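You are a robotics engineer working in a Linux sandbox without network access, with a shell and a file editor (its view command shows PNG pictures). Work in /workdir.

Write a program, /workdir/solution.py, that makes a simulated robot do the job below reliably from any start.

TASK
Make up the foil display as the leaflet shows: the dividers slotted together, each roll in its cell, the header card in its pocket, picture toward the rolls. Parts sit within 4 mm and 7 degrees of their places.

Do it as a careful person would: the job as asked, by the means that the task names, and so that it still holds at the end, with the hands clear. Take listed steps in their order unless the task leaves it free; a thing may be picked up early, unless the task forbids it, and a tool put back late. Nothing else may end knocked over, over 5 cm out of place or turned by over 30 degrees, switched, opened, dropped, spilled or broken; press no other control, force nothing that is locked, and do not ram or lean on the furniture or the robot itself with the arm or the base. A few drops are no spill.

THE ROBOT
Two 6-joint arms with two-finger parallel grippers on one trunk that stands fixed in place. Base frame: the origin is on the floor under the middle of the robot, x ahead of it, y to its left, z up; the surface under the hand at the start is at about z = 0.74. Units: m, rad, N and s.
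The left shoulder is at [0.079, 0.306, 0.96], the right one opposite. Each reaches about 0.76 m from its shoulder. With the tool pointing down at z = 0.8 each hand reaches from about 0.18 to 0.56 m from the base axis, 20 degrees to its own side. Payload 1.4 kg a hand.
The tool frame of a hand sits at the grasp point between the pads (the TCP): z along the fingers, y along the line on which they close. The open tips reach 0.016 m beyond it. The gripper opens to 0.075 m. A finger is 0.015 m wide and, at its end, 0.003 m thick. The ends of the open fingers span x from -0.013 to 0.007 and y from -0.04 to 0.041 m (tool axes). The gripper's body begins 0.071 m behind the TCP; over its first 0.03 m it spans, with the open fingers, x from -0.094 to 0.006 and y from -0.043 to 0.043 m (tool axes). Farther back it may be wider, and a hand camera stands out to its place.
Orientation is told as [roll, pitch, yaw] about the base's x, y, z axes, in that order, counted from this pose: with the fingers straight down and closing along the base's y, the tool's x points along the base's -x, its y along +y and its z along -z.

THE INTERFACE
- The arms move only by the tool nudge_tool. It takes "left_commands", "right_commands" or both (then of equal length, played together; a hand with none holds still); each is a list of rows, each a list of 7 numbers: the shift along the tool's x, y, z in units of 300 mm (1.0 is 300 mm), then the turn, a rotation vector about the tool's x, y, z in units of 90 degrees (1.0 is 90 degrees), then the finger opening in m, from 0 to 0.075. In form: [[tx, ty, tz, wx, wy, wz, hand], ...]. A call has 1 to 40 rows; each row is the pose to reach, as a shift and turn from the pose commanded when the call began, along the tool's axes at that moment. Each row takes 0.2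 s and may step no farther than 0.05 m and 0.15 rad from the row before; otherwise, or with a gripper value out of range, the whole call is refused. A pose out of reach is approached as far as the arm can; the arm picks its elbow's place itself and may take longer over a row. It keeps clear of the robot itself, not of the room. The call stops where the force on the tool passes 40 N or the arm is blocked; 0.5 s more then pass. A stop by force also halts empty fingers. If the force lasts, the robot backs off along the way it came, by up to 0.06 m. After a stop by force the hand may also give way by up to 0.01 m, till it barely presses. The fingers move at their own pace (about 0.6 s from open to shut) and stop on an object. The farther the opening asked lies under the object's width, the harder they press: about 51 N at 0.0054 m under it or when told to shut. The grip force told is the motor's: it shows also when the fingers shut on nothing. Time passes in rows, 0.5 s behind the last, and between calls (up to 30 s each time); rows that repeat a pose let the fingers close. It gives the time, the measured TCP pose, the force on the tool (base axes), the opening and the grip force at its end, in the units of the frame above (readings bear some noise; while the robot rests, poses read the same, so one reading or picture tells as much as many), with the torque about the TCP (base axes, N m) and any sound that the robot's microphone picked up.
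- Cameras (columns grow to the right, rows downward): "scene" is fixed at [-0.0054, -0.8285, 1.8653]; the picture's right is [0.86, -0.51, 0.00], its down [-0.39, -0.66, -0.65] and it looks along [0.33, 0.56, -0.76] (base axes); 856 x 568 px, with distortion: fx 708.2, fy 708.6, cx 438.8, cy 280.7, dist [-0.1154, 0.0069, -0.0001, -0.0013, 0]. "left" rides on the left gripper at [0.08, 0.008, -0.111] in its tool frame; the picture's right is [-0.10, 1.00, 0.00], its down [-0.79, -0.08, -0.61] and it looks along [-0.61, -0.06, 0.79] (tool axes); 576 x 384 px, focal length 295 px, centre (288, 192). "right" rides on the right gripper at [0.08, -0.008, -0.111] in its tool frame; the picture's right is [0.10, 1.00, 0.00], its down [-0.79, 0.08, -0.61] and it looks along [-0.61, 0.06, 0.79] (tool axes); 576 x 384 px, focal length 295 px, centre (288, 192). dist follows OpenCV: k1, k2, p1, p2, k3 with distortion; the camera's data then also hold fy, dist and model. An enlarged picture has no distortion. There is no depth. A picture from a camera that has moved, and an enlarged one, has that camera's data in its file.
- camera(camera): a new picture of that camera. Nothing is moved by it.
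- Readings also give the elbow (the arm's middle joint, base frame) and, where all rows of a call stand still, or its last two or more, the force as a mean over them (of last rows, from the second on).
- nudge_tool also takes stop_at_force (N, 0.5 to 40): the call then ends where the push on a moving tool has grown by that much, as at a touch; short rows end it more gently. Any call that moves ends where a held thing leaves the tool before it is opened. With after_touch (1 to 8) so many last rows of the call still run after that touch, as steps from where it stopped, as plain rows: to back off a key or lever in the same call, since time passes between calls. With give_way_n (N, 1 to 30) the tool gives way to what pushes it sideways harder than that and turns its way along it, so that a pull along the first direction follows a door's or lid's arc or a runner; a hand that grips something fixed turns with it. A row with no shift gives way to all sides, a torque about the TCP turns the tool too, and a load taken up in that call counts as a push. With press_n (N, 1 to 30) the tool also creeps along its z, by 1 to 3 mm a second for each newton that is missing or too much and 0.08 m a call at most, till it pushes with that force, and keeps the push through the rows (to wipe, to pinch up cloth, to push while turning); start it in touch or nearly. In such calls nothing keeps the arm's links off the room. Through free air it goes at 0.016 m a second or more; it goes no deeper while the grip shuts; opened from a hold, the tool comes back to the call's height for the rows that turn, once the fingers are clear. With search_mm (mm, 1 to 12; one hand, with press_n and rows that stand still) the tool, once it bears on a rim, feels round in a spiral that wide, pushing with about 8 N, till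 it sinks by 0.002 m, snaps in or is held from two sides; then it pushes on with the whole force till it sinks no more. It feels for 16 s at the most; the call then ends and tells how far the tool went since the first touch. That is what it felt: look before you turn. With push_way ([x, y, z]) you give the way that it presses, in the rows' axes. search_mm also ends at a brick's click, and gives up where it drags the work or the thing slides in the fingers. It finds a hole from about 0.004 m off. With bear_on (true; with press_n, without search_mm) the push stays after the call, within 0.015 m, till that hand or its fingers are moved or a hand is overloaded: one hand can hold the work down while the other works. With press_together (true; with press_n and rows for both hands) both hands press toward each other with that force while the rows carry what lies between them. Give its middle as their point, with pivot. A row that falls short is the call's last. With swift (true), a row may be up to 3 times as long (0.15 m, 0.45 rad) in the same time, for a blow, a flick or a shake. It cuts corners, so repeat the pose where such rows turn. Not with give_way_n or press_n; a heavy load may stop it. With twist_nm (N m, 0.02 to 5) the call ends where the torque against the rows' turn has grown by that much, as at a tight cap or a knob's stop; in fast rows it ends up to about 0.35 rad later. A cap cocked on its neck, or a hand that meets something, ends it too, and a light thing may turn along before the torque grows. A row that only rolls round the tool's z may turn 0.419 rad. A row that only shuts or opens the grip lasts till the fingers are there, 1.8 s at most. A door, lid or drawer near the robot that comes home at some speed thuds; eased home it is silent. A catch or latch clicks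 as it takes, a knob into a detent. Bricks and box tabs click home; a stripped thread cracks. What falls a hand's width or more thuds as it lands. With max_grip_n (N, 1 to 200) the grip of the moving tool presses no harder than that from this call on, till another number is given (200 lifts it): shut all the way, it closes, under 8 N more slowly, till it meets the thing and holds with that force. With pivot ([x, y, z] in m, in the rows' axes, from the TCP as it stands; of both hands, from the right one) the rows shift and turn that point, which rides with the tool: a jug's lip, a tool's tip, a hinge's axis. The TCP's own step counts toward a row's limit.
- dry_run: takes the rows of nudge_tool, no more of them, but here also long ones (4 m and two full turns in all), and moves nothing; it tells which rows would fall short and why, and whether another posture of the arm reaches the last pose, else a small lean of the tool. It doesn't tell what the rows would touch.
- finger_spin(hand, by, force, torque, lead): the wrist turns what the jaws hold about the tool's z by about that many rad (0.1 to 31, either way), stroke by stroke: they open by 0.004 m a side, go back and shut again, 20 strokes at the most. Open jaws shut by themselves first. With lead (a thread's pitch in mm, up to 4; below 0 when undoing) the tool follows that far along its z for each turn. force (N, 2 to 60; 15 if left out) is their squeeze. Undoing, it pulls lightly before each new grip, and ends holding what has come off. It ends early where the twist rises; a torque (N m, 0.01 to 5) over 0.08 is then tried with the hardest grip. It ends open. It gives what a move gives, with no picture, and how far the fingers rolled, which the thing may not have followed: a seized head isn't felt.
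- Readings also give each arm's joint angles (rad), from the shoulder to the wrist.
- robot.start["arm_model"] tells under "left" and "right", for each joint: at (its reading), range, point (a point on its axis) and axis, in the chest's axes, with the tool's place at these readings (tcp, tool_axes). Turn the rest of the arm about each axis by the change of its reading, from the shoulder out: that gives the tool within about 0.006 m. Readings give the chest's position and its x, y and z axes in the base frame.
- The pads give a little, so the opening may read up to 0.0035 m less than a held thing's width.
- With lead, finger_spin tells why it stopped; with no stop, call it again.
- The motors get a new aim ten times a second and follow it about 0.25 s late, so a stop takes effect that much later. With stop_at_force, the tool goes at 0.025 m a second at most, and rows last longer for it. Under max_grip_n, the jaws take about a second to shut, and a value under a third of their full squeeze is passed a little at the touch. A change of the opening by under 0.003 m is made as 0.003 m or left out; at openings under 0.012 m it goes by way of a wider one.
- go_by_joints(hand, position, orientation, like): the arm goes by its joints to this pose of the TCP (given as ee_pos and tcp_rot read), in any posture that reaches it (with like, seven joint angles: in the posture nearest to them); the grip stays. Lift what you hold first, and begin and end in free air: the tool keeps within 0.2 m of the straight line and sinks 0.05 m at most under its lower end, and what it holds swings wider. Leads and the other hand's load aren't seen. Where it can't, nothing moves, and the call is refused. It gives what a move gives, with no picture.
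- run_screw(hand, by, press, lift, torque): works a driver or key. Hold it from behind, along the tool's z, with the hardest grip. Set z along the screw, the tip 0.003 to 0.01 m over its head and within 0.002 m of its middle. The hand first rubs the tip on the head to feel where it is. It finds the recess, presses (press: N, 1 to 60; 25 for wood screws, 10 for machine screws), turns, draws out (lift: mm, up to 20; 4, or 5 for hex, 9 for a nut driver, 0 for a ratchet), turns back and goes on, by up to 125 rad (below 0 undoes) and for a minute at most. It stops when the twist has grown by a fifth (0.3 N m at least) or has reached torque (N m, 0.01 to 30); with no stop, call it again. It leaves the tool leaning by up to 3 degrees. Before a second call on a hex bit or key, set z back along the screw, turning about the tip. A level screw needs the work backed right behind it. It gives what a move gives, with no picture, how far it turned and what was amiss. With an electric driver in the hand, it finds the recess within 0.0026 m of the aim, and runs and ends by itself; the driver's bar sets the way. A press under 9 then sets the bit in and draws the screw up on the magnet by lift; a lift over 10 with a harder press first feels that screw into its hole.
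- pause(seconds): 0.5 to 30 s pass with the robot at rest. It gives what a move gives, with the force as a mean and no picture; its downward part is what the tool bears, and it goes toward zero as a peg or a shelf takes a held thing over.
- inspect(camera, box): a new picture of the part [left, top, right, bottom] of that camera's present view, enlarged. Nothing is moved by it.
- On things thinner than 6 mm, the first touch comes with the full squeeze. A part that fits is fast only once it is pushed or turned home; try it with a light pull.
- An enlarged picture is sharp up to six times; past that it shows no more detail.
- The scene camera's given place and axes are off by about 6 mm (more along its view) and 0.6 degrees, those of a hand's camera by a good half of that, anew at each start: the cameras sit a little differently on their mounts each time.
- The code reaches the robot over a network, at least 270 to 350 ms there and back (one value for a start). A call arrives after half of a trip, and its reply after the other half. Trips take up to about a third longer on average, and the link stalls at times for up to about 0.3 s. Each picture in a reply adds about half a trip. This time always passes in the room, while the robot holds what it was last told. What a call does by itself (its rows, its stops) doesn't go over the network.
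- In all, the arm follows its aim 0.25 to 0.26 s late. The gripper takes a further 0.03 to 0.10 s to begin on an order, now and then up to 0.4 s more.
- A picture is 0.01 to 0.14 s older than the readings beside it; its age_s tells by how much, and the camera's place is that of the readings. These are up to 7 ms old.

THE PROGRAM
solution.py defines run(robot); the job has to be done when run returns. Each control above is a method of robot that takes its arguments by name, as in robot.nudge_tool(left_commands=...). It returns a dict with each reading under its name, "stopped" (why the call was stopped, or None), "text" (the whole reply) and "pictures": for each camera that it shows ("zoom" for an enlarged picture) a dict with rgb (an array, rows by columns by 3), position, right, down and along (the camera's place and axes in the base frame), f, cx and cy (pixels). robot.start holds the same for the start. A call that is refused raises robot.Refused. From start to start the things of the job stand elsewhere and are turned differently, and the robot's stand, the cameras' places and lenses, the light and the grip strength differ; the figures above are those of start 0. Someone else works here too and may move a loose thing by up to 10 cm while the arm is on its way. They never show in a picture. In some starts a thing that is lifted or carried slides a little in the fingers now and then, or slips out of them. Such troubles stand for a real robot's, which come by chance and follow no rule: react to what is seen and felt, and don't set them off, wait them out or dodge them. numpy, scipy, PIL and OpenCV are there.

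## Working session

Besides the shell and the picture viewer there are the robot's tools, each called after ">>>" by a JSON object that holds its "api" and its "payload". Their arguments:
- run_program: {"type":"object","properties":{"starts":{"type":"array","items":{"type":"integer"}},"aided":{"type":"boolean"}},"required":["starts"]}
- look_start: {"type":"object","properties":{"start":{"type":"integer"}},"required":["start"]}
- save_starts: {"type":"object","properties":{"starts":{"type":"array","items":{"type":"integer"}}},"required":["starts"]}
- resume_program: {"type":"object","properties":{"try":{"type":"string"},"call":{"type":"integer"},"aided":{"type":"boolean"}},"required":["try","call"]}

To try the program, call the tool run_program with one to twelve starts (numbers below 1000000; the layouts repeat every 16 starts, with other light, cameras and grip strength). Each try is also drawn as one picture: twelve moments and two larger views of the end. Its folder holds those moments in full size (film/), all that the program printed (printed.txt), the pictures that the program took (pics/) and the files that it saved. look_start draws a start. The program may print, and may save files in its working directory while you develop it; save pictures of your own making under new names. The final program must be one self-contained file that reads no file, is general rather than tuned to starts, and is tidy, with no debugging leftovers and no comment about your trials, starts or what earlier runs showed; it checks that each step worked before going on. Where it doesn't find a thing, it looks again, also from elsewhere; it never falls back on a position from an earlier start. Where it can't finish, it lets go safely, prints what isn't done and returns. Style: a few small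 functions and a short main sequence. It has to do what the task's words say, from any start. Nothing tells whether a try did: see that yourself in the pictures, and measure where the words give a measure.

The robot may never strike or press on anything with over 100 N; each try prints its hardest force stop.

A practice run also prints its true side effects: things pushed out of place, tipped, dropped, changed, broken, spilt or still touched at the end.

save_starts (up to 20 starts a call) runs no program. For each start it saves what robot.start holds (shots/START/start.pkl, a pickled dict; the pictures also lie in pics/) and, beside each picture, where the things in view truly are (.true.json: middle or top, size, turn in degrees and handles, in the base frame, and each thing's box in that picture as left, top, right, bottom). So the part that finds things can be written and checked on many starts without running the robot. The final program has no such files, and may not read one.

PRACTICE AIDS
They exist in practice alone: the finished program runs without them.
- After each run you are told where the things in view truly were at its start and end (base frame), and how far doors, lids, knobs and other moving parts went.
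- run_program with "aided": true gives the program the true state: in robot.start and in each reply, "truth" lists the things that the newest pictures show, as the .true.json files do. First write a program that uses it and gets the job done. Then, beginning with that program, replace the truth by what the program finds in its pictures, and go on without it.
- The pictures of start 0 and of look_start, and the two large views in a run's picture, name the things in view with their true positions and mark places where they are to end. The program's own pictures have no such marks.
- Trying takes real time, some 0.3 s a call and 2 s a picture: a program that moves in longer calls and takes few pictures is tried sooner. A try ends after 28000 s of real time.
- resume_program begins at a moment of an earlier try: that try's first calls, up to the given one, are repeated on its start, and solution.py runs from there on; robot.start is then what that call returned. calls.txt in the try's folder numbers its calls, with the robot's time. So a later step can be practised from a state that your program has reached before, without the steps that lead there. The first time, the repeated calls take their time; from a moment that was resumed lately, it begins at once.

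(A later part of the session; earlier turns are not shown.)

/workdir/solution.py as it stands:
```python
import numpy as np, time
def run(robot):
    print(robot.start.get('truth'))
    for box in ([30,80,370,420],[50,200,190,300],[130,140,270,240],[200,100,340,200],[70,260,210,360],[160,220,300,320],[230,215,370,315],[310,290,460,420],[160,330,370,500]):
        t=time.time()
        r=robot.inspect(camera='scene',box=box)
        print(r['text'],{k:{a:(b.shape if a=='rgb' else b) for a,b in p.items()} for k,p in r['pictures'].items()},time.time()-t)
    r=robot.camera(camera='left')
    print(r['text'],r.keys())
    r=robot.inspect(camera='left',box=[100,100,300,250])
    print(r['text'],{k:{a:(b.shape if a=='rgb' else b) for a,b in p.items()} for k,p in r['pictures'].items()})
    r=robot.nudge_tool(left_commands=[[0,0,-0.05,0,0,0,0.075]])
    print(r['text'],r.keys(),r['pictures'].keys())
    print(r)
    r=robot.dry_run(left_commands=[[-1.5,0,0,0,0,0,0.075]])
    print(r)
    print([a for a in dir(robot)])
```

View /workdir/tmp/a.png

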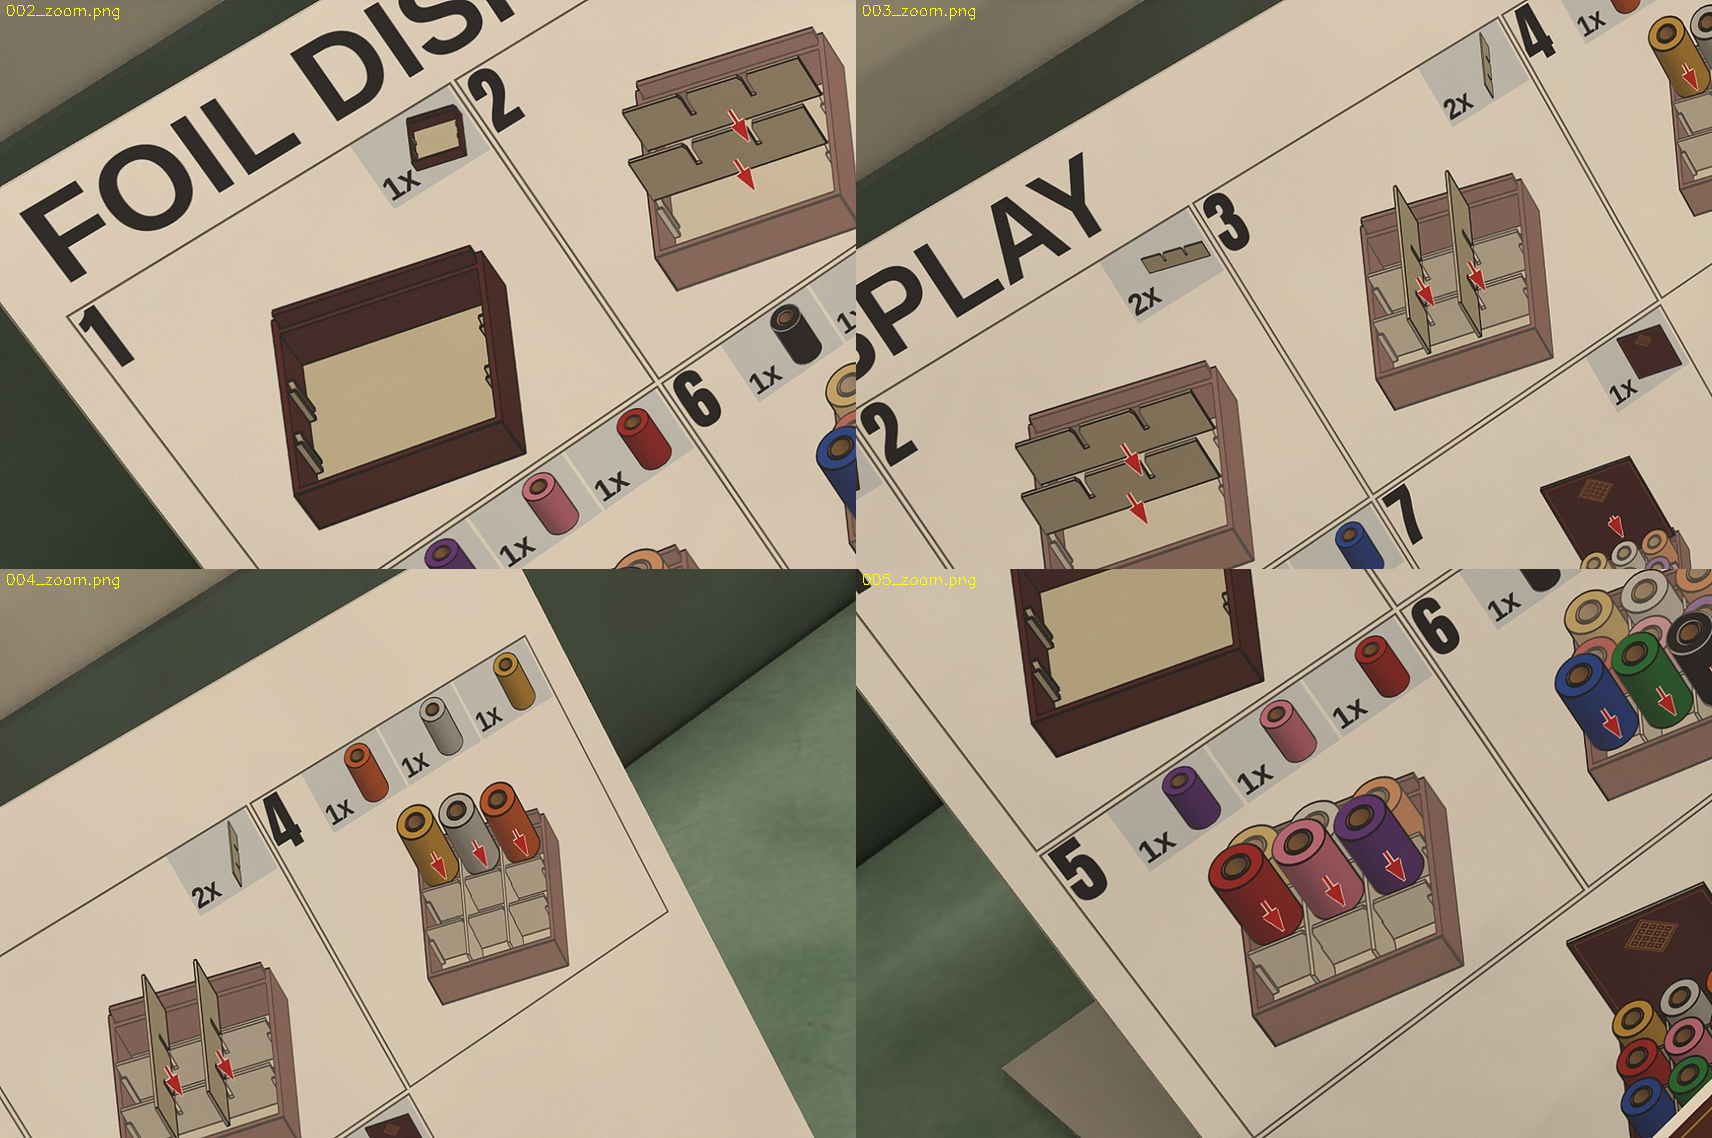

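View /workdir/tmp/b.png

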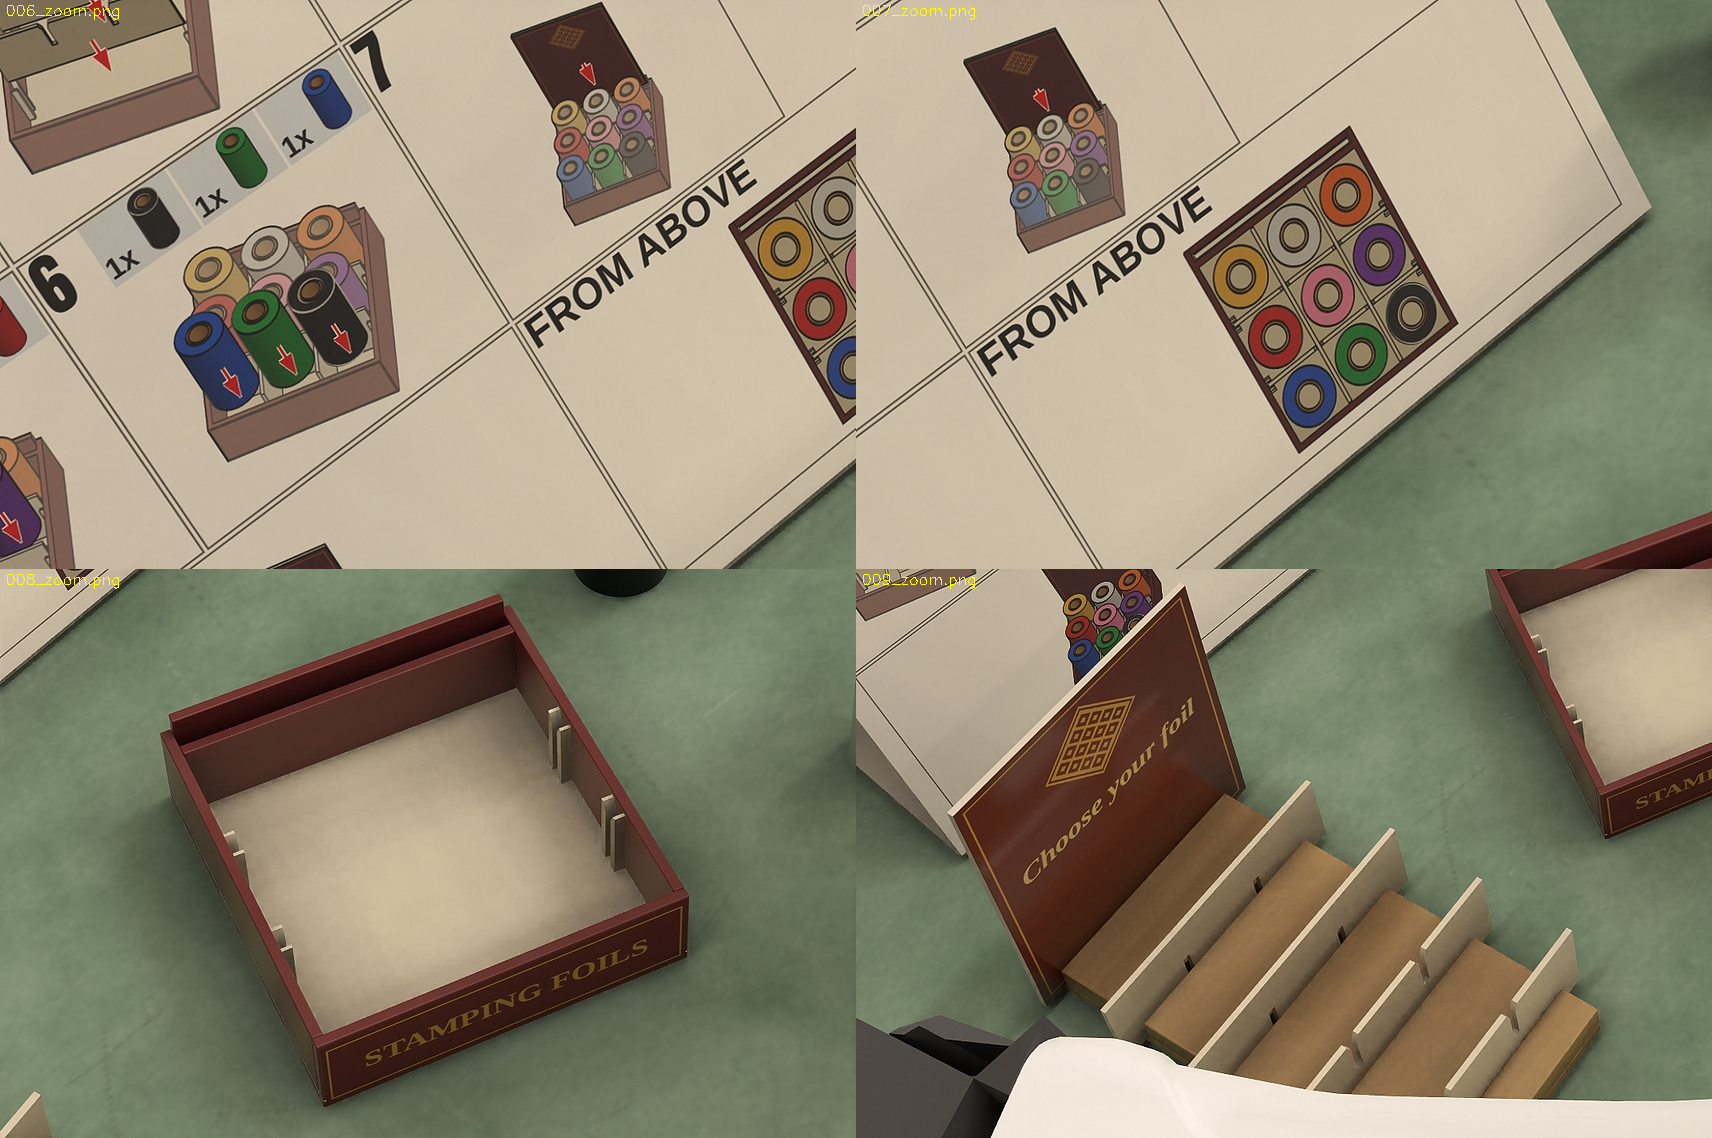

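```bash
cd /workdir; cat > tmp/kin0.py <<'E'
import pickle,numpy as np,json
from scipy.spatial.transform import Rotation as Rot
np.set_printoptions(precision=4,suppress=True,linewidth=150)
for i in (0,1,7):
  s=pickle.load(open(f'shots/{i}/start.pkl','rb'))
  for h in('left','right'):
    m=s['arm_model'][h]
    # bring to a reference posture
    ref=np.array([0,0,0,np.pi/2,np.pi/2,np.pi/2,0])
    P=np.array(m['point']);A=np.array(m['axis']);tcp=np.array(m['tcp']);T=np.array(m['tool_axes'])
    for j in range(7):
        if j==2: continue
        R=Rot.from_rotvec(A[j]/np.linalg.norm(A[j])*(ref[j]-m['at'][j])).as_matrix()
        c=P[j].copy()
        P[j+1:]=(P[j+1:]-c)@R.T+c;A[j+1:]=A[j+1:]@R.T;tcp=R@(tcp-c)+c;T=T@R.T
    print(i,h);print(np.c_[P,A]);print(tcp,T.ravel())
E
python3 tmp/kin0.py
```

```text
0 left
[[ 0.06    0.3    -0.0409  0.      0.     -1.    ]
 [ 0.08    0.3    -0.      0.      1.      0.    ]
 [ 0.08    0.3    -0.      0.      0.      0.    ]
 [ 0.08    0.3     0.264   0.      1.      0.    ]
 [ 0.3249  0.3     0.3241  0.      1.      0.    ]
 [ 0.3645  0.3     0.2501  1.      0.      0.    ]
 [ 0.3249  0.3     0.2147 -0.0001  0.      1.    ]]
[0.281  0.3    0.0837] [-1.     -0.0001 -0.     -0.      1.     -0.      0.0001 -0.     -1.    ]
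0 right
[[ 0.06   -0.3    -0.0409  0.      0.      1.    ]
 [ 0.08   -0.3     0.     -0.0001  1.      0.    ]
 [ 0.08   -0.3     0.      0.      0.      0.    ]
 [ 0.08   -0.3     0.264  -0.0001  1.      0.    ]
 [ 0.325  -0.3     0.3241 -0.0001  1.      0.    ]
 [ 0.3644 -0.3     0.2501 -1.      0.     -0.0001]
 [ 0.3249 -0.3     0.2148  0.0001 -0.     -1.    ]]
[ 0.281  -0.3     0.0837] [-1.      0.0001 -0.0001  0.      1.      0.0001  0.0001 -0.     -1.    ]
1 left
[[ 0.06    0.3    -0.0409  0.      0.     -1.    ]
 [ 0.08    0.3     0.      0.      1.0001  0.    ]
 [ 0.08    0.3     0.      0.      0.      0.    ]
 [ 0.08    0.3     0.264   0.      1.0001 -0.    ]
 [ 0.325   0.2999  0.324   0.      1.0001 -0.    ]
 [ 0.3645  0.3     0.25    1.     -0.     -0.    ]
 [ 0.3251  0.3     0.2147  0.      0.      1.    ]]
[0.281  0.3    0.0837] [-1.      0.0001  0.      0.      1.     -0.     -0.     -0.     -1.    ]
1 right
[[ 0.06   -0.3    -0.0409  0.      0.      1.    ]
 [ 0.08   -0.3    -0.      0.0001  1.      0.    ]
 [ 0.08   -0.3    -0.      0.      0.      0.    ]
 [ 0.08   -0.2999  0.264   0.0001  1.      0.    ]
 [ 0.325  -0.3     0.324   0.0001  1.     -0.    ]
 [ 0.3645 -0.3     0.2499 -1.      0.0001  0.0001]
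 [ 0.325  -0.3     0.2147 -0.0001  0.0001 -1.    ]]
[ 0.281  -0.3     0.0837] [-1.      0.      0.0001 -0.      1.      0.0001 -0.0001  0.0001 -1.    ]
7 left
[[ 0.06    0.3    -0.0409  0.      0.     -1.    ]
 [ 0.08    0.3     0.     -0.      1.      0.    ]
 [ 0.08    0.3     0.      0.      0.      0.    ]
 [ 0.08    0.3     0.264  -0.      1.      0.    ]
 [ 0.325   0.3     0.324  -0.      1.      0.    ]
 [ 0.3645  0.3     0.25    1.      0.     -0.0001]
 [ 0.325   0.3001  0.2147  0.0001 -0.0001  1.    ]]
[0.2809 0.3001 0.0837] [-1.      0.      0.0002  0.0001  1.      0.     -0.0001  0.0001 -1.    ]
7 right
[[ 0.06   -0.3    -0.0409  0.      0.      1.    ]
 [ 0.08   -0.3    -0.     -0.      1.      0.    ]
 [ 0.08   -0.3    -0.      0.      0.      0.    ]
 [ 0.08   -0.3     0.264  -0.      1.     -0.    ]
 [ 0.325  -0.3     0.324  -0.      1.     -0.    ]
 [ 0.3645 -0.2999  0.25   -1.     -0.      0.    ]
 [ 0.325  -0.3     0.2148  0.0001 -0.     -1.    ]]
[ 0.281  -0.3     0.0837] [-1.     -0.0001  0.     -0.0001  1.     -0.0001  0.0001 -0.     -1.    ]
```

```bash
cd /workdir; cat > tmp/kin.py <<'E'
import numpy as np,json,pickle
from scipy.spatial.transform import Rotation as Rot
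np.set_printoptions(precision=4,suppress=True,linewidth=170)
R0=np.diag([-1.,1,-1])
def rz(a): return Rot.from_euler('z',a).as_matrix()
def ry(a): return Rot.from_euler('y',a).as_matrix()
def rx(a): return Rot.from_euler('x',a).as_matrix()
L1=0.264;L2=np.hypot(.245,.06);A2=np.arctan2(.06,.245)
LO=np.array([-2.583,-1.536,0.241,-1.536,0.035,-2.059]);HI=np.array([3.019,2.059,3.054,1.536,3.107,2.059])
def ik(h,p,R):
    s=1 if h=='left' else -1
    W=p-R@np.array([0.044,0,0.1663])-np.array([.06,.3*s,.96])
    az=np.arctan2(W[1],W[0]);Rl=rz(-az)@R;z=Rl[:,2]
    lat=np.arcsin(z[1]);pit=np.arctan2(z[0],-z[2])
    r=np.hypot(W[0],W[1])-.02-.074*np.sin(pit);hh=W[2]+.074*np.cos(pit)
    d=np.hypot(r,hh)
    M=(ry(-pit)@rx(lat)).T@Rl@R0
    roll=np.arctan2(M[1,0],M[0,0])
    dd=min(d,L1+L2-1e-9)
    e=np.arccos((dd*dd-L1*L1-L2*L2)/(2*L1*L2))
    q2=np.arctan2(r,hh)-np.arctan2(L2*np.sin(e),L1+L2*np.cos(e))
    q4=e+A2
    q5=np.pi-pit-q2-q4
    return np.array([-s*az,q2,q4,q5,np.pi/2-s*(-lat),s*roll]),d
def fk(h,q):
    s=1 if h=='left' else -1
    R=rz(-s*q[0]);p=np.array([.06,.3*s,.96])+R@[.02,0,0]
    R=R@ry(q[1]);p=p+R@[0,0,.264]
    R=R@ry(q[2]-np.pi/2);p=p+R@[.245,0,.06]
    R=R@ry(q[3]-np.pi/2);p=p+R@[0,0,-.074]
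    R=R@rx(s*(q[4]-np.pi/2))@rz(s*q[5])
    return p+R@[-.044,0,-.1663],R@R0
def rotof(r): return Rot.from_euler('xyz',r).as_matrix()@R0
def layout(i):
    T={}
    for c in ['scene','left','right']:
        for t in json.load(open(f'/workdir/shots/{i}/pics/000_{c}.true.json'))['things']:
            T[(t['name'],tuple(t['centre']))]=t
    return list(T.values())
if __name__=='__main__':
  for i in (0,1):
    s=pickle.load(open(f'shots/{i}/start.pkl','rb'))
    for h in('left','right'):
        q=np.delete(s[h+'_joint angles'],2)
        print(q,ik(h,np.array(s[h+'_ee_pos']),rotof(s[h+'_tcp_rot'])),fk(h,q)[0],s[h+'_ee_pos'])
  def ok(h,p,R):
    q,d=ik(h,p,R)
    return d<0.508 and np.all(q>LO+.05) and np.all(q<HI-.05)
  def rng(h,c,yaw,zs):
    # tool yaw, tilt about closing axis
    o=[b for b in range(-50,81,5) if all(ok(h,np.r_[c,z],rz(yaw)@ry(-np.radians(b))@R0) for z in zs)]
    return f'{o[0]}..{o[-1]}' if o else '-'
  for i in range(16):
    T=layout(i)
    box=T[0];th=np.radians(box['yaw']+90);b=np.array(box['centre'][:2]);f=np.array([np.cos(th),np.sin(th)]);l=np.array([-f[1],f[0]])
    D=[t for t in T if 'divider' in t['name']];C=[t for t in T if 'card' in t['name']][0];ph=np.radians(C['yaw']+90)
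    print(i,'box',b,round(np.degrees(th)),'rest',round(np.degrees(ph)))
    for h in('left','right'):
      for sg in(-1,1):
        o=[rng(h,d['centre'][:2],ph+sg*np.pi/2,(.78,.82)) for d in D]
        o+=['| cross']+[rng(h,b+f*u,th+sg*np.pi/2,(.78,.84)) for u in(-.026,.017)]
        o+=['| card',rng(h,C['centre'][:2],ph+sg*np.pi/2,(.87,.90)),rng(h,b+f*.064,th+sg*np.pi/2,(.87,.93))]
        if sg==-1:o+=['| long']+[rng(h,b-f*.0045+l*u,th,(.78,.84)) for u in(.021,-.021)]
        print('   ',h[0],sg,' '.join(f'{x:8s}' for x in o))
E
python3 tmp/kin.py
```

```text
[-0.319  0.108  1.705  1.34   1.578 -0.311] (array([-0.3199,  0.1071,  1.706 ,  1.3387,  1.5783, -0.3109]), np.float64(0.3837658266937026)) [0.2986 0.3942 0.9822] [0.2985, 0.3945, 0.9822]
[0.199 0.12  1.766 1.246 1.566 0.188] (array([0.199 , 0.1212, 1.7654, 1.2468, 1.5652, 0.188 ]), np.float64(0.37334423798316413)) [ 0.3153 -0.2393  0.9625] [0.3152, -0.2392, 0.9624]
[0.789 0.339 1.391 1.403 1.564 0.778] (array([0.7881, 0.3392, 1.3902, 1.4051, 1.5637, 0.7781]), np.float64(0.4332627145891447)) [0.2697 0.0433 0.989 ] [0.2697, 0.0437, 0.9892]
[0.143 0.059 1.593 1.482 1.564 0.134] (array([0.1432, 0.0609, 1.5916, 1.4829, 1.5626, 0.1352]), np.float64(0.4028625356488564)) [ 0.2994 -0.2585  1.0229] [0.2995, -0.2581, 1.0228]
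0 box [ 0.467 -0.068] 14 rest -4
    l -1 -50..60  -50..60  -40..60  10..35   | cross  20..80   25..80   | card   -        45..80   | long   20..80   35..80  
    l 1 -50..45  -50..45  -50..45  -20..10  | cross  -        -        | card   -        -       
    r -1 -        -        -        -        | cross  -50..30  -50..25  | card   -        -        | long   0..75    0..75   
    r 1 50..80   60..80   80..80   -        | cross  -25..80  -10..80  | card   -        -       
1 box [ 0.526 -0.031] -24 rest 36
    l -1 -20..75  -15..80  -10..80  0..80    | cross  -        -        | card   25..80   -        | long   25..80   25..80  
    l 1 -        -        -        -        | cross  -        -        | card   -        -       
    r -1 -        -        -        -        | cross  -        -        | card   -        -        | long   30..80   15..80  
    r 1 -        -        -        -        | cross  15..80   25..80   | card   -        40..80  
2 box [ 0.492 -0.02 ] -36 rest -8
    l -1 -50..60  -45..60  -10..50  -        | cross  5..20    -        | card   -        -        | long   20..80   20..80  
    l 1 -50..45  -50..50  -40..30  -        | cross  0..15    -        | card   -        -       
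    r -1 -        -        -        -        | cross  -        -        | card   -        -        | long   30..80   0..80   
    r 1 50..80   60..80   70..80   -        | cross  10..80   15..80   | card   -        30..80  
3 box [0.493 0.035] 27 rest 20
    l -1 -25..80  -15..80  -5..80   20..80   | cross  10..80   15..80   | card   55..80   30..80   | long   0..80    20..80  
    l 1 -50..-15 -50..-5  -50..0   -50..5   | cross  -        -        | card   -50..-40 -       
    r -1 -        -        -        -        | cross  -50..-5  -        | card   -        -        | long   20..80   20..80  
    r 1 70..80   -        -        -        | cross  25..65   -        | card   -        -       
4 box [0.5   0.023] -26 rest 6
    l -1 -50..70  -45..70  -35..75  -20..75  | cross  -15..60  -        | card   -        -        | long   15..80   15..80  
    l 1 -50..25  -50..30  -50..35  -50..30  | cross  -50..30  -        | card   -        -       
    r -1 -        -        -        -        | cross  -        -        | card   -        -        | long   40..80   20..80  
    r 1 50..80   60..80   -        -        | cross  20..80   25..80   | card   -        40..80  
5 box [0.532 0.051] 11 rest 26
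    l -1 -25..80  -20..80  -10..80  5..80    | cross  15..80   25..80   | card   35..80   55..80   | long   15..80   20..80  
    l 1 -        -50..-25 -50..-15 -50..-5  | cross  -        -        | card   -50..-15 -       
    r -1 -        -        -        -        | cross  -50..-25 -        | card   -        -        | long   35..80   30..80  
    r 1 80..80   -        -        -        | cross  40..80   70..80   | card   -        -       
6 box [0.436 0.02 ] -34 rest -3
    l -1 -50..45  -50..50  -50..50  -50..55  | cross  -50..60  -30..55  | card   -        -        | long   0..75    0..75   
    l 1 -50..50  -50..50  -50..55  -50..55  | cross  -50..50  -50..40  | card   -        -       
    r -1 -        -        -        -        | cross  -        -        | card   -        -        | long   15..80   -15..80 
    r 1 55..80   65..80   -        -        | cross  5..75    10..80   | card   -        20..80  
7 box [0.469 0.037] -16 rest 26
    l -1 -35..80  -30..80  -20..80  0..80    | cross  -20..80  5..80    | card   45..80   -        | long   5..75    5..80   
    l 1 -50..5   -50..10  -50..15  -50..20  | cross  -50..25  -50..15  | card   -50..-25 -       
    r -1 -        -        -        -        | cross  -        -        | card   -        -        | long   25..80   10..80  
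    r 1 -        -        -        -        | cross  15..80   20..80   | card   -        40..80  
8 box [ 0.451 -0.009] -14 rest -3
    l -1 -50..50  -50..55  -50..55  -50..60  | cross  -5..80   15..80   | card   -40..60  65..80   | long   5..80    10..80  
    l 1 -50..30  -50..30  -50..35  -50..40  | cross  -50..10  -50..5   | card   -50..40  -50..-50
    r -1 -        -        -        -        | cross  -        -        | card   -        -        | long   10..80   -5..80  
    r 1 30..80   35..80   40..80   45..80   | cross  0..80    10..80   | card   60..80   30..80  
9 box [ 0.447 -0.025] -35 rest -26
    l -1 -50..10  -50..15  -50..20  -50..25  | cross  -30..60  -        | card   -50..30  -        | long   10..75   10..80  
    l 1 -50..70  -50..70  -50..75  -45..75  | cross  -50..40  -        | card   -25..75  -       
    r -1 -        -        -        -        | cross  -        -        | card   -        -        | long   0..80    -20..80 
    r 1 45..80   45..80   45..80   45..80   | cross  0..75    5..80    | card   55..80   20..80  
10 box [ 0.528 -0.066] -21 rest 22
    l -1 -25..80  -15..80  -5..80   10..80   | cross  -        -        | card   40..80   -        | long   30..80   35..80  
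    l 1 -        -45..-30 -50..-15 -50..-5  | cross  -        -        | card   -50..-20 -       
    r -1 -50..-50 -        -        -        | cross  -        -        | card   -        -        | long   20..80   10..80  
    r 1 60..80   -        -        -        | cross  10..80   20..80   | card   -        40..80  
11 box [0.51  0.069] -12 rest 27
    l -1 -40..80  -35..80  -25..80  -10..80  | cross  -10..80  25..80   | card   25..80   -        | long   10..80   10..80  
    l 1 -50..0   -50..5   -50..10  -50..15  | cross  -50..25  -50..0   | card   -50..-5  -       
    r -1 -        -        -        -        | cross  -        -        | card   -        -        | long   45..80   30..80  
    r 1 -        -        -        -        | cross  30..80   35..80   | card   -        55..80  
12 box [0.474 0.005] 0 rest 14
    l -1 -50..70  -40..70  -30..70  5..70    | cross  5..80    15..80   | card   -        50..80   | long   5..80    15..80  
    l 1 -50..30  -50..35  -50..40  -50..15  | cross  -        -40..-30 | card   -        -50..-30
    r -1 -        -        -        -        | cross  -        -        | card   -        -45..-30 | long   15..80   10..80  
    r 1 -        -        -        -        | cross  5..80    20..80   | card   -        50..80  
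13 box [ 0.513 -0.01 ] -29 rest 4
    l -1 -40..75  -30..80  -15..80  25..75   | cross  -        -        | card   -        -        | long   20..80   20..80  
    l 1 -50..25  -50..30  -50..30  -50..-5  | cross  -        -        | card   -        -       
    r -1 -        -        -        -        | cross  -        -        | card   -        -        | long   35..80   15..80  
    r 1 50..80   65..80   -        -        | cross  15..80   20..80   | card   -        35..80  
14 box [0.578 0.012] -27 rest -29
    l -1 -50..10  -50..15  -50..20  -50..25  | cross  -        -        | card   -50..-20 -        | long   30..80   30..80  
    l 1 -40..80  -35..80  -25..80  -10..80  | cross  -        -        | card   40..80   -       
    r -1 -        -        -        -        | cross  -        -        | card   -        -        | long   65..80   45..80  
    r 1 55..80   55..80   55..80   60..80   | cross  35..80   40..80   | card   70..80   55..80  
15 box [ 0.444 -0.084] -20 rest -19
    l -1 -50..35  -50..35  -50..40  -50..40  | cross  15..80   40..80   | card   -        80..80   | long   15..80   20..80  
    l 1 -50..65  -50..65  -45..65  -30..70  | cross  -50..5   -50..-25 | card   -        -       
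    r -1 -        -        -        -        | cross  -        -        | card   -        -        | long   -10..80  -15..80 
    r 1 45..80   50..80   55..80   60..80   | cross  -10..80  -5..80   | card   70..80   15..80  
```

```bash
cd /workdir; mkdir -p dev; cat > dev/base0.py <<'E'
import numpy as np, time, pickle, cv2
from scipy.spatial.transform import Rotation as Rot
np.set_printoptions(precision=4,suppress=True,linewidth=170)
R0=np.diag([-1.,1,-1])
def rz(a): return Rot.from_euler('z',a).as_matrix()
def ry(a): return Rot.from_euler('y',a).as_matrix()
def rx(a): return Rot.from_euler('x',a).as_matrix()
L1=0.264;L2=np.hypot(.245,.06);A2=np.arctan2(.06,.245)
def ik(h,p,R):
    s=1 if h=='left' else -1
    W=p-R@np.array([0.044,0,0.1663])-np.array([.06,.3*s,.96])
    az=np.arctan2(W[1],W[0]);Rl=rz(-az)@R;z=Rl[:,2]
    lat=np.arcsin(z[1]);pit=np.arctan2(z[0],-z[2])
    r=np.hypot(W[0],W[1])-.02-.074*np.sin(pit);hh=W[2]+.074*np.cos(pit)
    d=np.hypot(r,hh)
    M=(ry(-pit)@rx(lat)).T@Rl@R0
    roll=np.arctan2(M[1,0],M[0,0])
    dd=min(d,L1+L2-1e-9)
    e=np.arccos((dd*dd-L1*L1-L2*L2)/(2*L1*L2))
    q2=np.arctan2(r,hh)-np.arctan2(L2*np.sin(e),L1+L2*np.cos(e))
    q4=e+A2
    q5=np.pi-pit-q2-q4
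    return np.array([-s*az,q2,q4,q5,np.pi/2+s*lat,s*roll]),d
def fk(h,q):
    s=1 if h=='left' else -1
    R=rz(-s*q[0]);p=np.array([.06,.3*s,.96])+R@[.02,0,0]
    R=R@ry(q[1]);p=p+R@[0,0,.264]
    R=R@ry(q[2]-np.pi/2);p=p+R@[.245,0,.06]
    R=R@ry(q[3]-np.pi/2);p=p+R@[0,0,-.074]
    R=R@rx(s*(q[4]-np.pi/2))@rz(s*q[5])
    return p+R@[-.044,0,-.1663],R@R0
def rotof(r): return Rot.from_euler('xyz',r).as_matrix()@R0
def ori(yaw,tilt=0,roll=0): return rz(np.radians(yaw))@ry(-np.radians(tilt))@rx(np.radians(roll))@R0
LOG=[]
class Arm:
    def __init__(s,robot,h):
        s.robot,s.h=robot,h
        s.read(robot.start);s.cp,s.cR=s.p.copy(),s.R.copy();s.open=robot.start[h+'_opening']
        s.open=min(s.open,.075)
    def read(s,r):
        s.r=r;s.p=np.array(r[s.h+'_ee_pos']);s.R=rotof(r[s.h+'_tcp_rot']);s.q=np.delete(r[s.h+'_joint angles'],2);s.F=np.array(r[s.h+'_ft_force'])
    def rows(s,poses,**kw):
        rows=[list(np.r_[s.cR.T@(p-s.cp)/.3,Rot.from_matrix(s.cR.T@R).as_rotvec()/(np.pi/2),s.open]) for p,R in poses]
        r=s.robot.nudge_tool(**{s.h+'_commands':[[float(x) for x in w] for w in rows]},**kw)
        s.cp,s.cR=poses[-1][0].copy(),poses[-1][1].copy();s.read(r)
        LOG.append(dict(kind='move',h=s.h,cp=s.cp,cR=s.cR,p=s.p,R=s.R,q=s.q,F=s.F,stopped=r['stopped'],truth=r.get('truth'),clock=r['clock'],opening=r[s.h+'_opening']))
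        if r['stopped']: print('STOP',r['stopped'])
        return r
    def go(s,p,R=None,step=.03,hold=0,**kw):
        p=np.array(p,float);R=s.cR if R is None else R
        w=Rot.from_matrix(s.cR.T@R).as_rotvec()
        n=max(1,int(np.ceil(max(np.linalg.norm(p-s.cp)/step,np.linalg.norm(w)/.12))))
        P=[(s.cp+(p-s.cp)*k/n,s.cR@Rot.from_rotvec(w*k/n).as_matrix()) for k in range(1,n+1)]+[(p,R)]*hold
        for i in range(0,len(P),40): r=s.rows(P[i:i+40],**kw)
        return r
    def report(s,tag=''):
        qc,d=ik(s.h,s.cp,s.cR);qm,_=ik(s.h,s.p,s.R)
        print(tag,'p',s.p,'dp',np.round((s.p-s.cp)*1e3,1),'dq',np.round((qm-qc)*1e3,1),'d %.3f'%d,'F',s.F,'op',s.r[s.h+'_opening'],s.r[s.h+'_grasp_force'],'t',s.r['clock'])
    def settle(s,p,R,n=3):
        for i in range(n):
            s.go(s.cp+(np.array(p)-s.p),R@s.R.T@s.cR)
    def pic(s,box=None,tag=''):
        r=s.robot.camera(camera=s.h) if box is None else s.robot.inspect(camera=s.h,box=box)
        P=r['pictures'][s.h if box is None else 'zoom']
        LOG.append(dict(kind='pic',h=s.h,pic=P,p=s.p,R=s.R,q=s.q,tag=tag,truth=r.get('truth'),box=box))
        return P
def save():
    pickle.dump(LOG,open('log.pkl','wb'))
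def truth(r,name): return [t for t in r['truth'] if name in t['name']]
E
cat > dev/e1.py <<'E'
def run(robot):
    L=Arm(robot,'left')
    b=np.array([0.436,0.02])
    L.go([.30,.25,.96]);L.report()
    L.go([.35,.15,.92],ori(-30));L.report();L.pic()
    L.go([.42,.06,.88],ori(-34));L.report();L.pic()
    L.go([.42,.06,.88],hold=3);L.report()
    for ax in range(3):
        for sg in (1,-1):
            for k in range(6):
                p=L.cp.copy();p[ax]+=sg*.002
                L.go(p);L.report(f'{ax} {sg}')
    L.open=0.003
    L.go([.436,.02,.86],ori(-34),hold=3);L.report();L.pic()
    L.go([.436,.02,.86],ori(-124));L.report();L.pic()
    L.go([.436,.02,.83],ori(-124));L.report();L.pic()
    L.go([.436,.02,.83],ori(-124,20));L.report();L.pic()
    L.open=0.03
    L.go([.436,.02,.86],ori(-34,20),hold=3);L.report();L.pic()
    L.go([.39,.29,.86],ori(-90,0),hold=3);L.report();L.pic()
    L.go([.39,.29,.82],ori(-93,0),hold=3);L.report();L.pic()
    robot.camera(camera='scene')
    L.go([.39,.29,.9],ori(-93,0));L.report()
    L.go([.30,.25,.96],ori(0));L.report()
    save()
E
cat dev/base0.py dev/e1.py > solution.py
```

```text
(no output)
```

>>> {"api": "run_program", "payload": {"starts": [6], "aided": true}}

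```text
start 6: the program ran to its end; ended at 76 s after 59 calls; force stops 0; side effects: none; picture: runs/004_start6/film.png
truly, at the start (base frame, m): display box middle [0.436, 0.02, 0.762], turned -124.0 degrees; slotted divider middle [0.391, 0.29, 0.766], turned -93.0 degrees; slotted divider middle [0.436, 0.287, 0.766], turned -93.0 degrees; slotted divider middle [0.481, 0.285, 0.766], turned -93.0 degrees; slotted divider middle [0.526, 0.282, 0.766], turned -93.0 degrees; header card middle [0.568, 0.28, 0.821], turned -93.0 degrees; gold foil roll middle [0.455, -0.321, 0.772], turned -66.0 degrees; silver foil roll middle [0.292, -0.115, 0.772], turned -105.0 degrees; orange foil roll middle [0.55, -0.245, 0.772], turned -89.0 degrees; red foil roll middle [0.302, -0.19, 0.772], turned -59.0 degrees; pink foil roll middle [0.571, -0.179, 0.772], turned -100.0 degrees; purple foil roll middle [0.385, -0.136, 0.772], turned -68.0 degrees; blue foil roll middle [0.35, -0.255, 0.772], turned -79.0 degrees; green foil roll middle [0.567, -0.316, 0.772], turned -102.0 degrees; black foil roll middle [0.481, -0.184, 0.772], turned -116.0 degrees; small letter t block middle [0.37, 0.54, 0.752], turned -98.0 degrees
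truly, at the end (base frame, m): display box middle [0.436, 0.02, 0.762], turned -124.0 degrees; slotted divider middle [0.391, 0.29, 0.766], turned -93.0 degrees; slotted divider middle [0.436, 0.287, 0.766], turned -93.0 degrees; slotted divider middle [0.481, 0.285, 0.766], turned -93.0 degrees; slotted divider middle [0.526, 0.282, 0.766], turned -93.0 degrees; header card middle [0.568, 0.28, 0.821], turned -93.0 degrees; gold foil roll middle [0.455, -0.321, 0.772], turned -66.0 degrees; silver foil roll middle [0.292, -0.115, 0.772], turned -105.0 degrees; orange foil roll middle [0.55, -0.245, 0.772], turned -89.0 degrees; red foil roll middle [0.302, -0.19, 0.772], turned -59.0 degrees; pink foil roll middle [0.571, -0.179, 0.772], turned -100.0 degrees; purple foil roll middle [0.385, -0.136, 0.772], turned -68.0 degrees; blue foil roll middle [0.35, -0.255, 0.772], turned -79.0 degrees; green foil roll middle [0.567, -0.316, 0.772], turned -102.0 degrees; black foil roll middle [0.481, -0.184, 0.772], turned -116.0 degrees; slotted rest middle [0.481, 0.285, 0.749], turned -93.0 degrees
4] dp [ 1.  -0.3  0.4] dq [-0.8 -2.6  2.2 -5.5 -2.1 -7.3] d 0.486 F [-2.2  1.9 -0.8] op 0.0751 0.1 t 38.3
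2 1 p [0.421  0.0594 0.8875] dp [ 1.  -0.6 -0.5] dq [-0.2 -1.7  3.9 -8.3 -2.1 -6.8] d 0.487 F [-3.3  1.8 -0.8] op 0.0751 0.1 t 39.4
2 1 p [0.4213 0.0591 0.89  ] dp [ 1.3 -0.9  0. ] dq [  0.   -3.5   4.8 -10.3  -2.1  -7.6] d 0.487 F [ 1.2 -0.7  0.2] op 0.0751 0.1 t 40.5
2 1 p [0.422  0.0585 0.8931] dp [ 2.  -1.5  1.1] dq [  0.3   2.3 -10.1  -1.2  -2.1  -7.3] d 0.488 F [-4.4  3.3  0. ] op 0.0751 0.1 t 41.6
2 -1 p [0.4215 0.0595 0.8925] dp [ 1.5 -0.5  2.5] dq [ -1.1   2.3 -15.    7.7  -2.1  -6.7] d 0.487 F [0.6 0.7 0.7] op 0.0751 0.1 t 42.7
2 -1 p [0.4194 0.061  0.889 ] dp [-0.6  1.   1. ] dq [-1.3  0.9 -4.8  8.9 -1.9 -5.9] d 0.487 F [1.2 0.  0.7] op 0.0751 0.1 t 43.8
2 -1 p [0.4196 0.0605 0.8882] dp [-0.4  0.5  2.2] dq [ -0.7   2.1 -11.9  13.8  -2.   -5.3] d 0.486 F [0.5 0.1 0.9] op 0.0751 0.0 t 44.8
2 -1 p [0.4198 0.0608 0.8859] dp [-0.2  0.8  1.9] dq [ -1.5   2.  -10.5  12.5  -2.   -5.1] d 0.485 F [ 0.3 -0.7  0.8] op 0.0751 0.0 t 45.9
2 -1 p [0.4201 0.0601 0.8845] dp [0.1 0.1 2.5] dq [ -0.5   2.8 -14.7  13.9  -2.   -6.1] d 0.485 F [-0.8  1.1  1.2] op 0.0751 0.1 t 47.0
2 -1 p [0.4202 0.061  0.8823] dp [0.2 1.  2.3] dq [ -2.3   3.1 -14.1  15.   -2.   -5.9] d 0.484 F [0.1 0.4 0.6] op 0.0751 0.0 t 48.2
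 p [0.4492 0.0112 0.8596] dp [13.2 -8.8 -0.4] dq [  0.6  -3.5  -1.3 -63.1   4.4  -8. ] d 0.512 F [-3.   1.8 -0.8] op 0.0024 0.1 t 50.1
 p [0.4326 0.0228 0.8571] dp [-3.4  2.8 -2.9] dq [-1.1  8.1 -3.  12.6 -3.  30.1] d 0.474 F [ 3.  -2.7 -0.6] op 0.0024 0.0 t 54.3
 p [0.4322 0.0207 0.8335] dp [-3.8  0.7  3.5] dq [ 3.7 -5.7 -3.6 20.2 -1.6  8.9] d 0.466 F [0.2 0.2 1.3] op 0.0024 0.0 t 56.3
 p [0.4376 0.0256 0.8272] dp [ 1.6  5.6 -2.8] dq [ 0.2  1.1  7.6 -5.8 32.9 19.5] d 0.463 F [ 3.1 -2.  -0.1] op 0.0024 0.1 t 58.3
 p [0.4335 0.0202 0.8575] dp [-2.5  0.2 -2.5] dq [ 0.7  5.1 -0.2  6.9 -7.5 -5.4] d 0.432 F [ 3.3 -2.2  0.1] op 0.0296 0.1 t 63.0
 p [0.3913 0.2873 0.8582] dp [ 1.3 -2.7 -1.8] dq [ 3.   5.3 -1.1 -9.7 -8.2 13.9] d 0.344 F [ 2.8 -0.8 -0.9] op 0.0296 0.0 t 67.0
 p [0.388  0.2895 0.821 ] dp [-2.  -0.5  1. ] dq [-1.5 -4.8  0.9  7.  -7.4 10.7] d 0.328 F [-0.1  0.3  0.1] op 0.0296 0.0 t 69.5
 p [0.3927 0.2879 0.8957] dp [ 2.7 -2.1 -4.3] dq [  1.3   1.8  14.1 -32.8  -7.    8.6] d 0.360 F [-0.4  0.5 -1.3] op 0.0296 0.1 t 72.2
 p [0.3028 0.2494 0.9586] dp [ 2.8 -0.6 -1.4] dq [  2.9   7.   -2.7  -9.9  -4.2 -30.1] d 0.360 F [ 2.4 -0.6  0.9] op 0.0296 0.0 t 75.9
```

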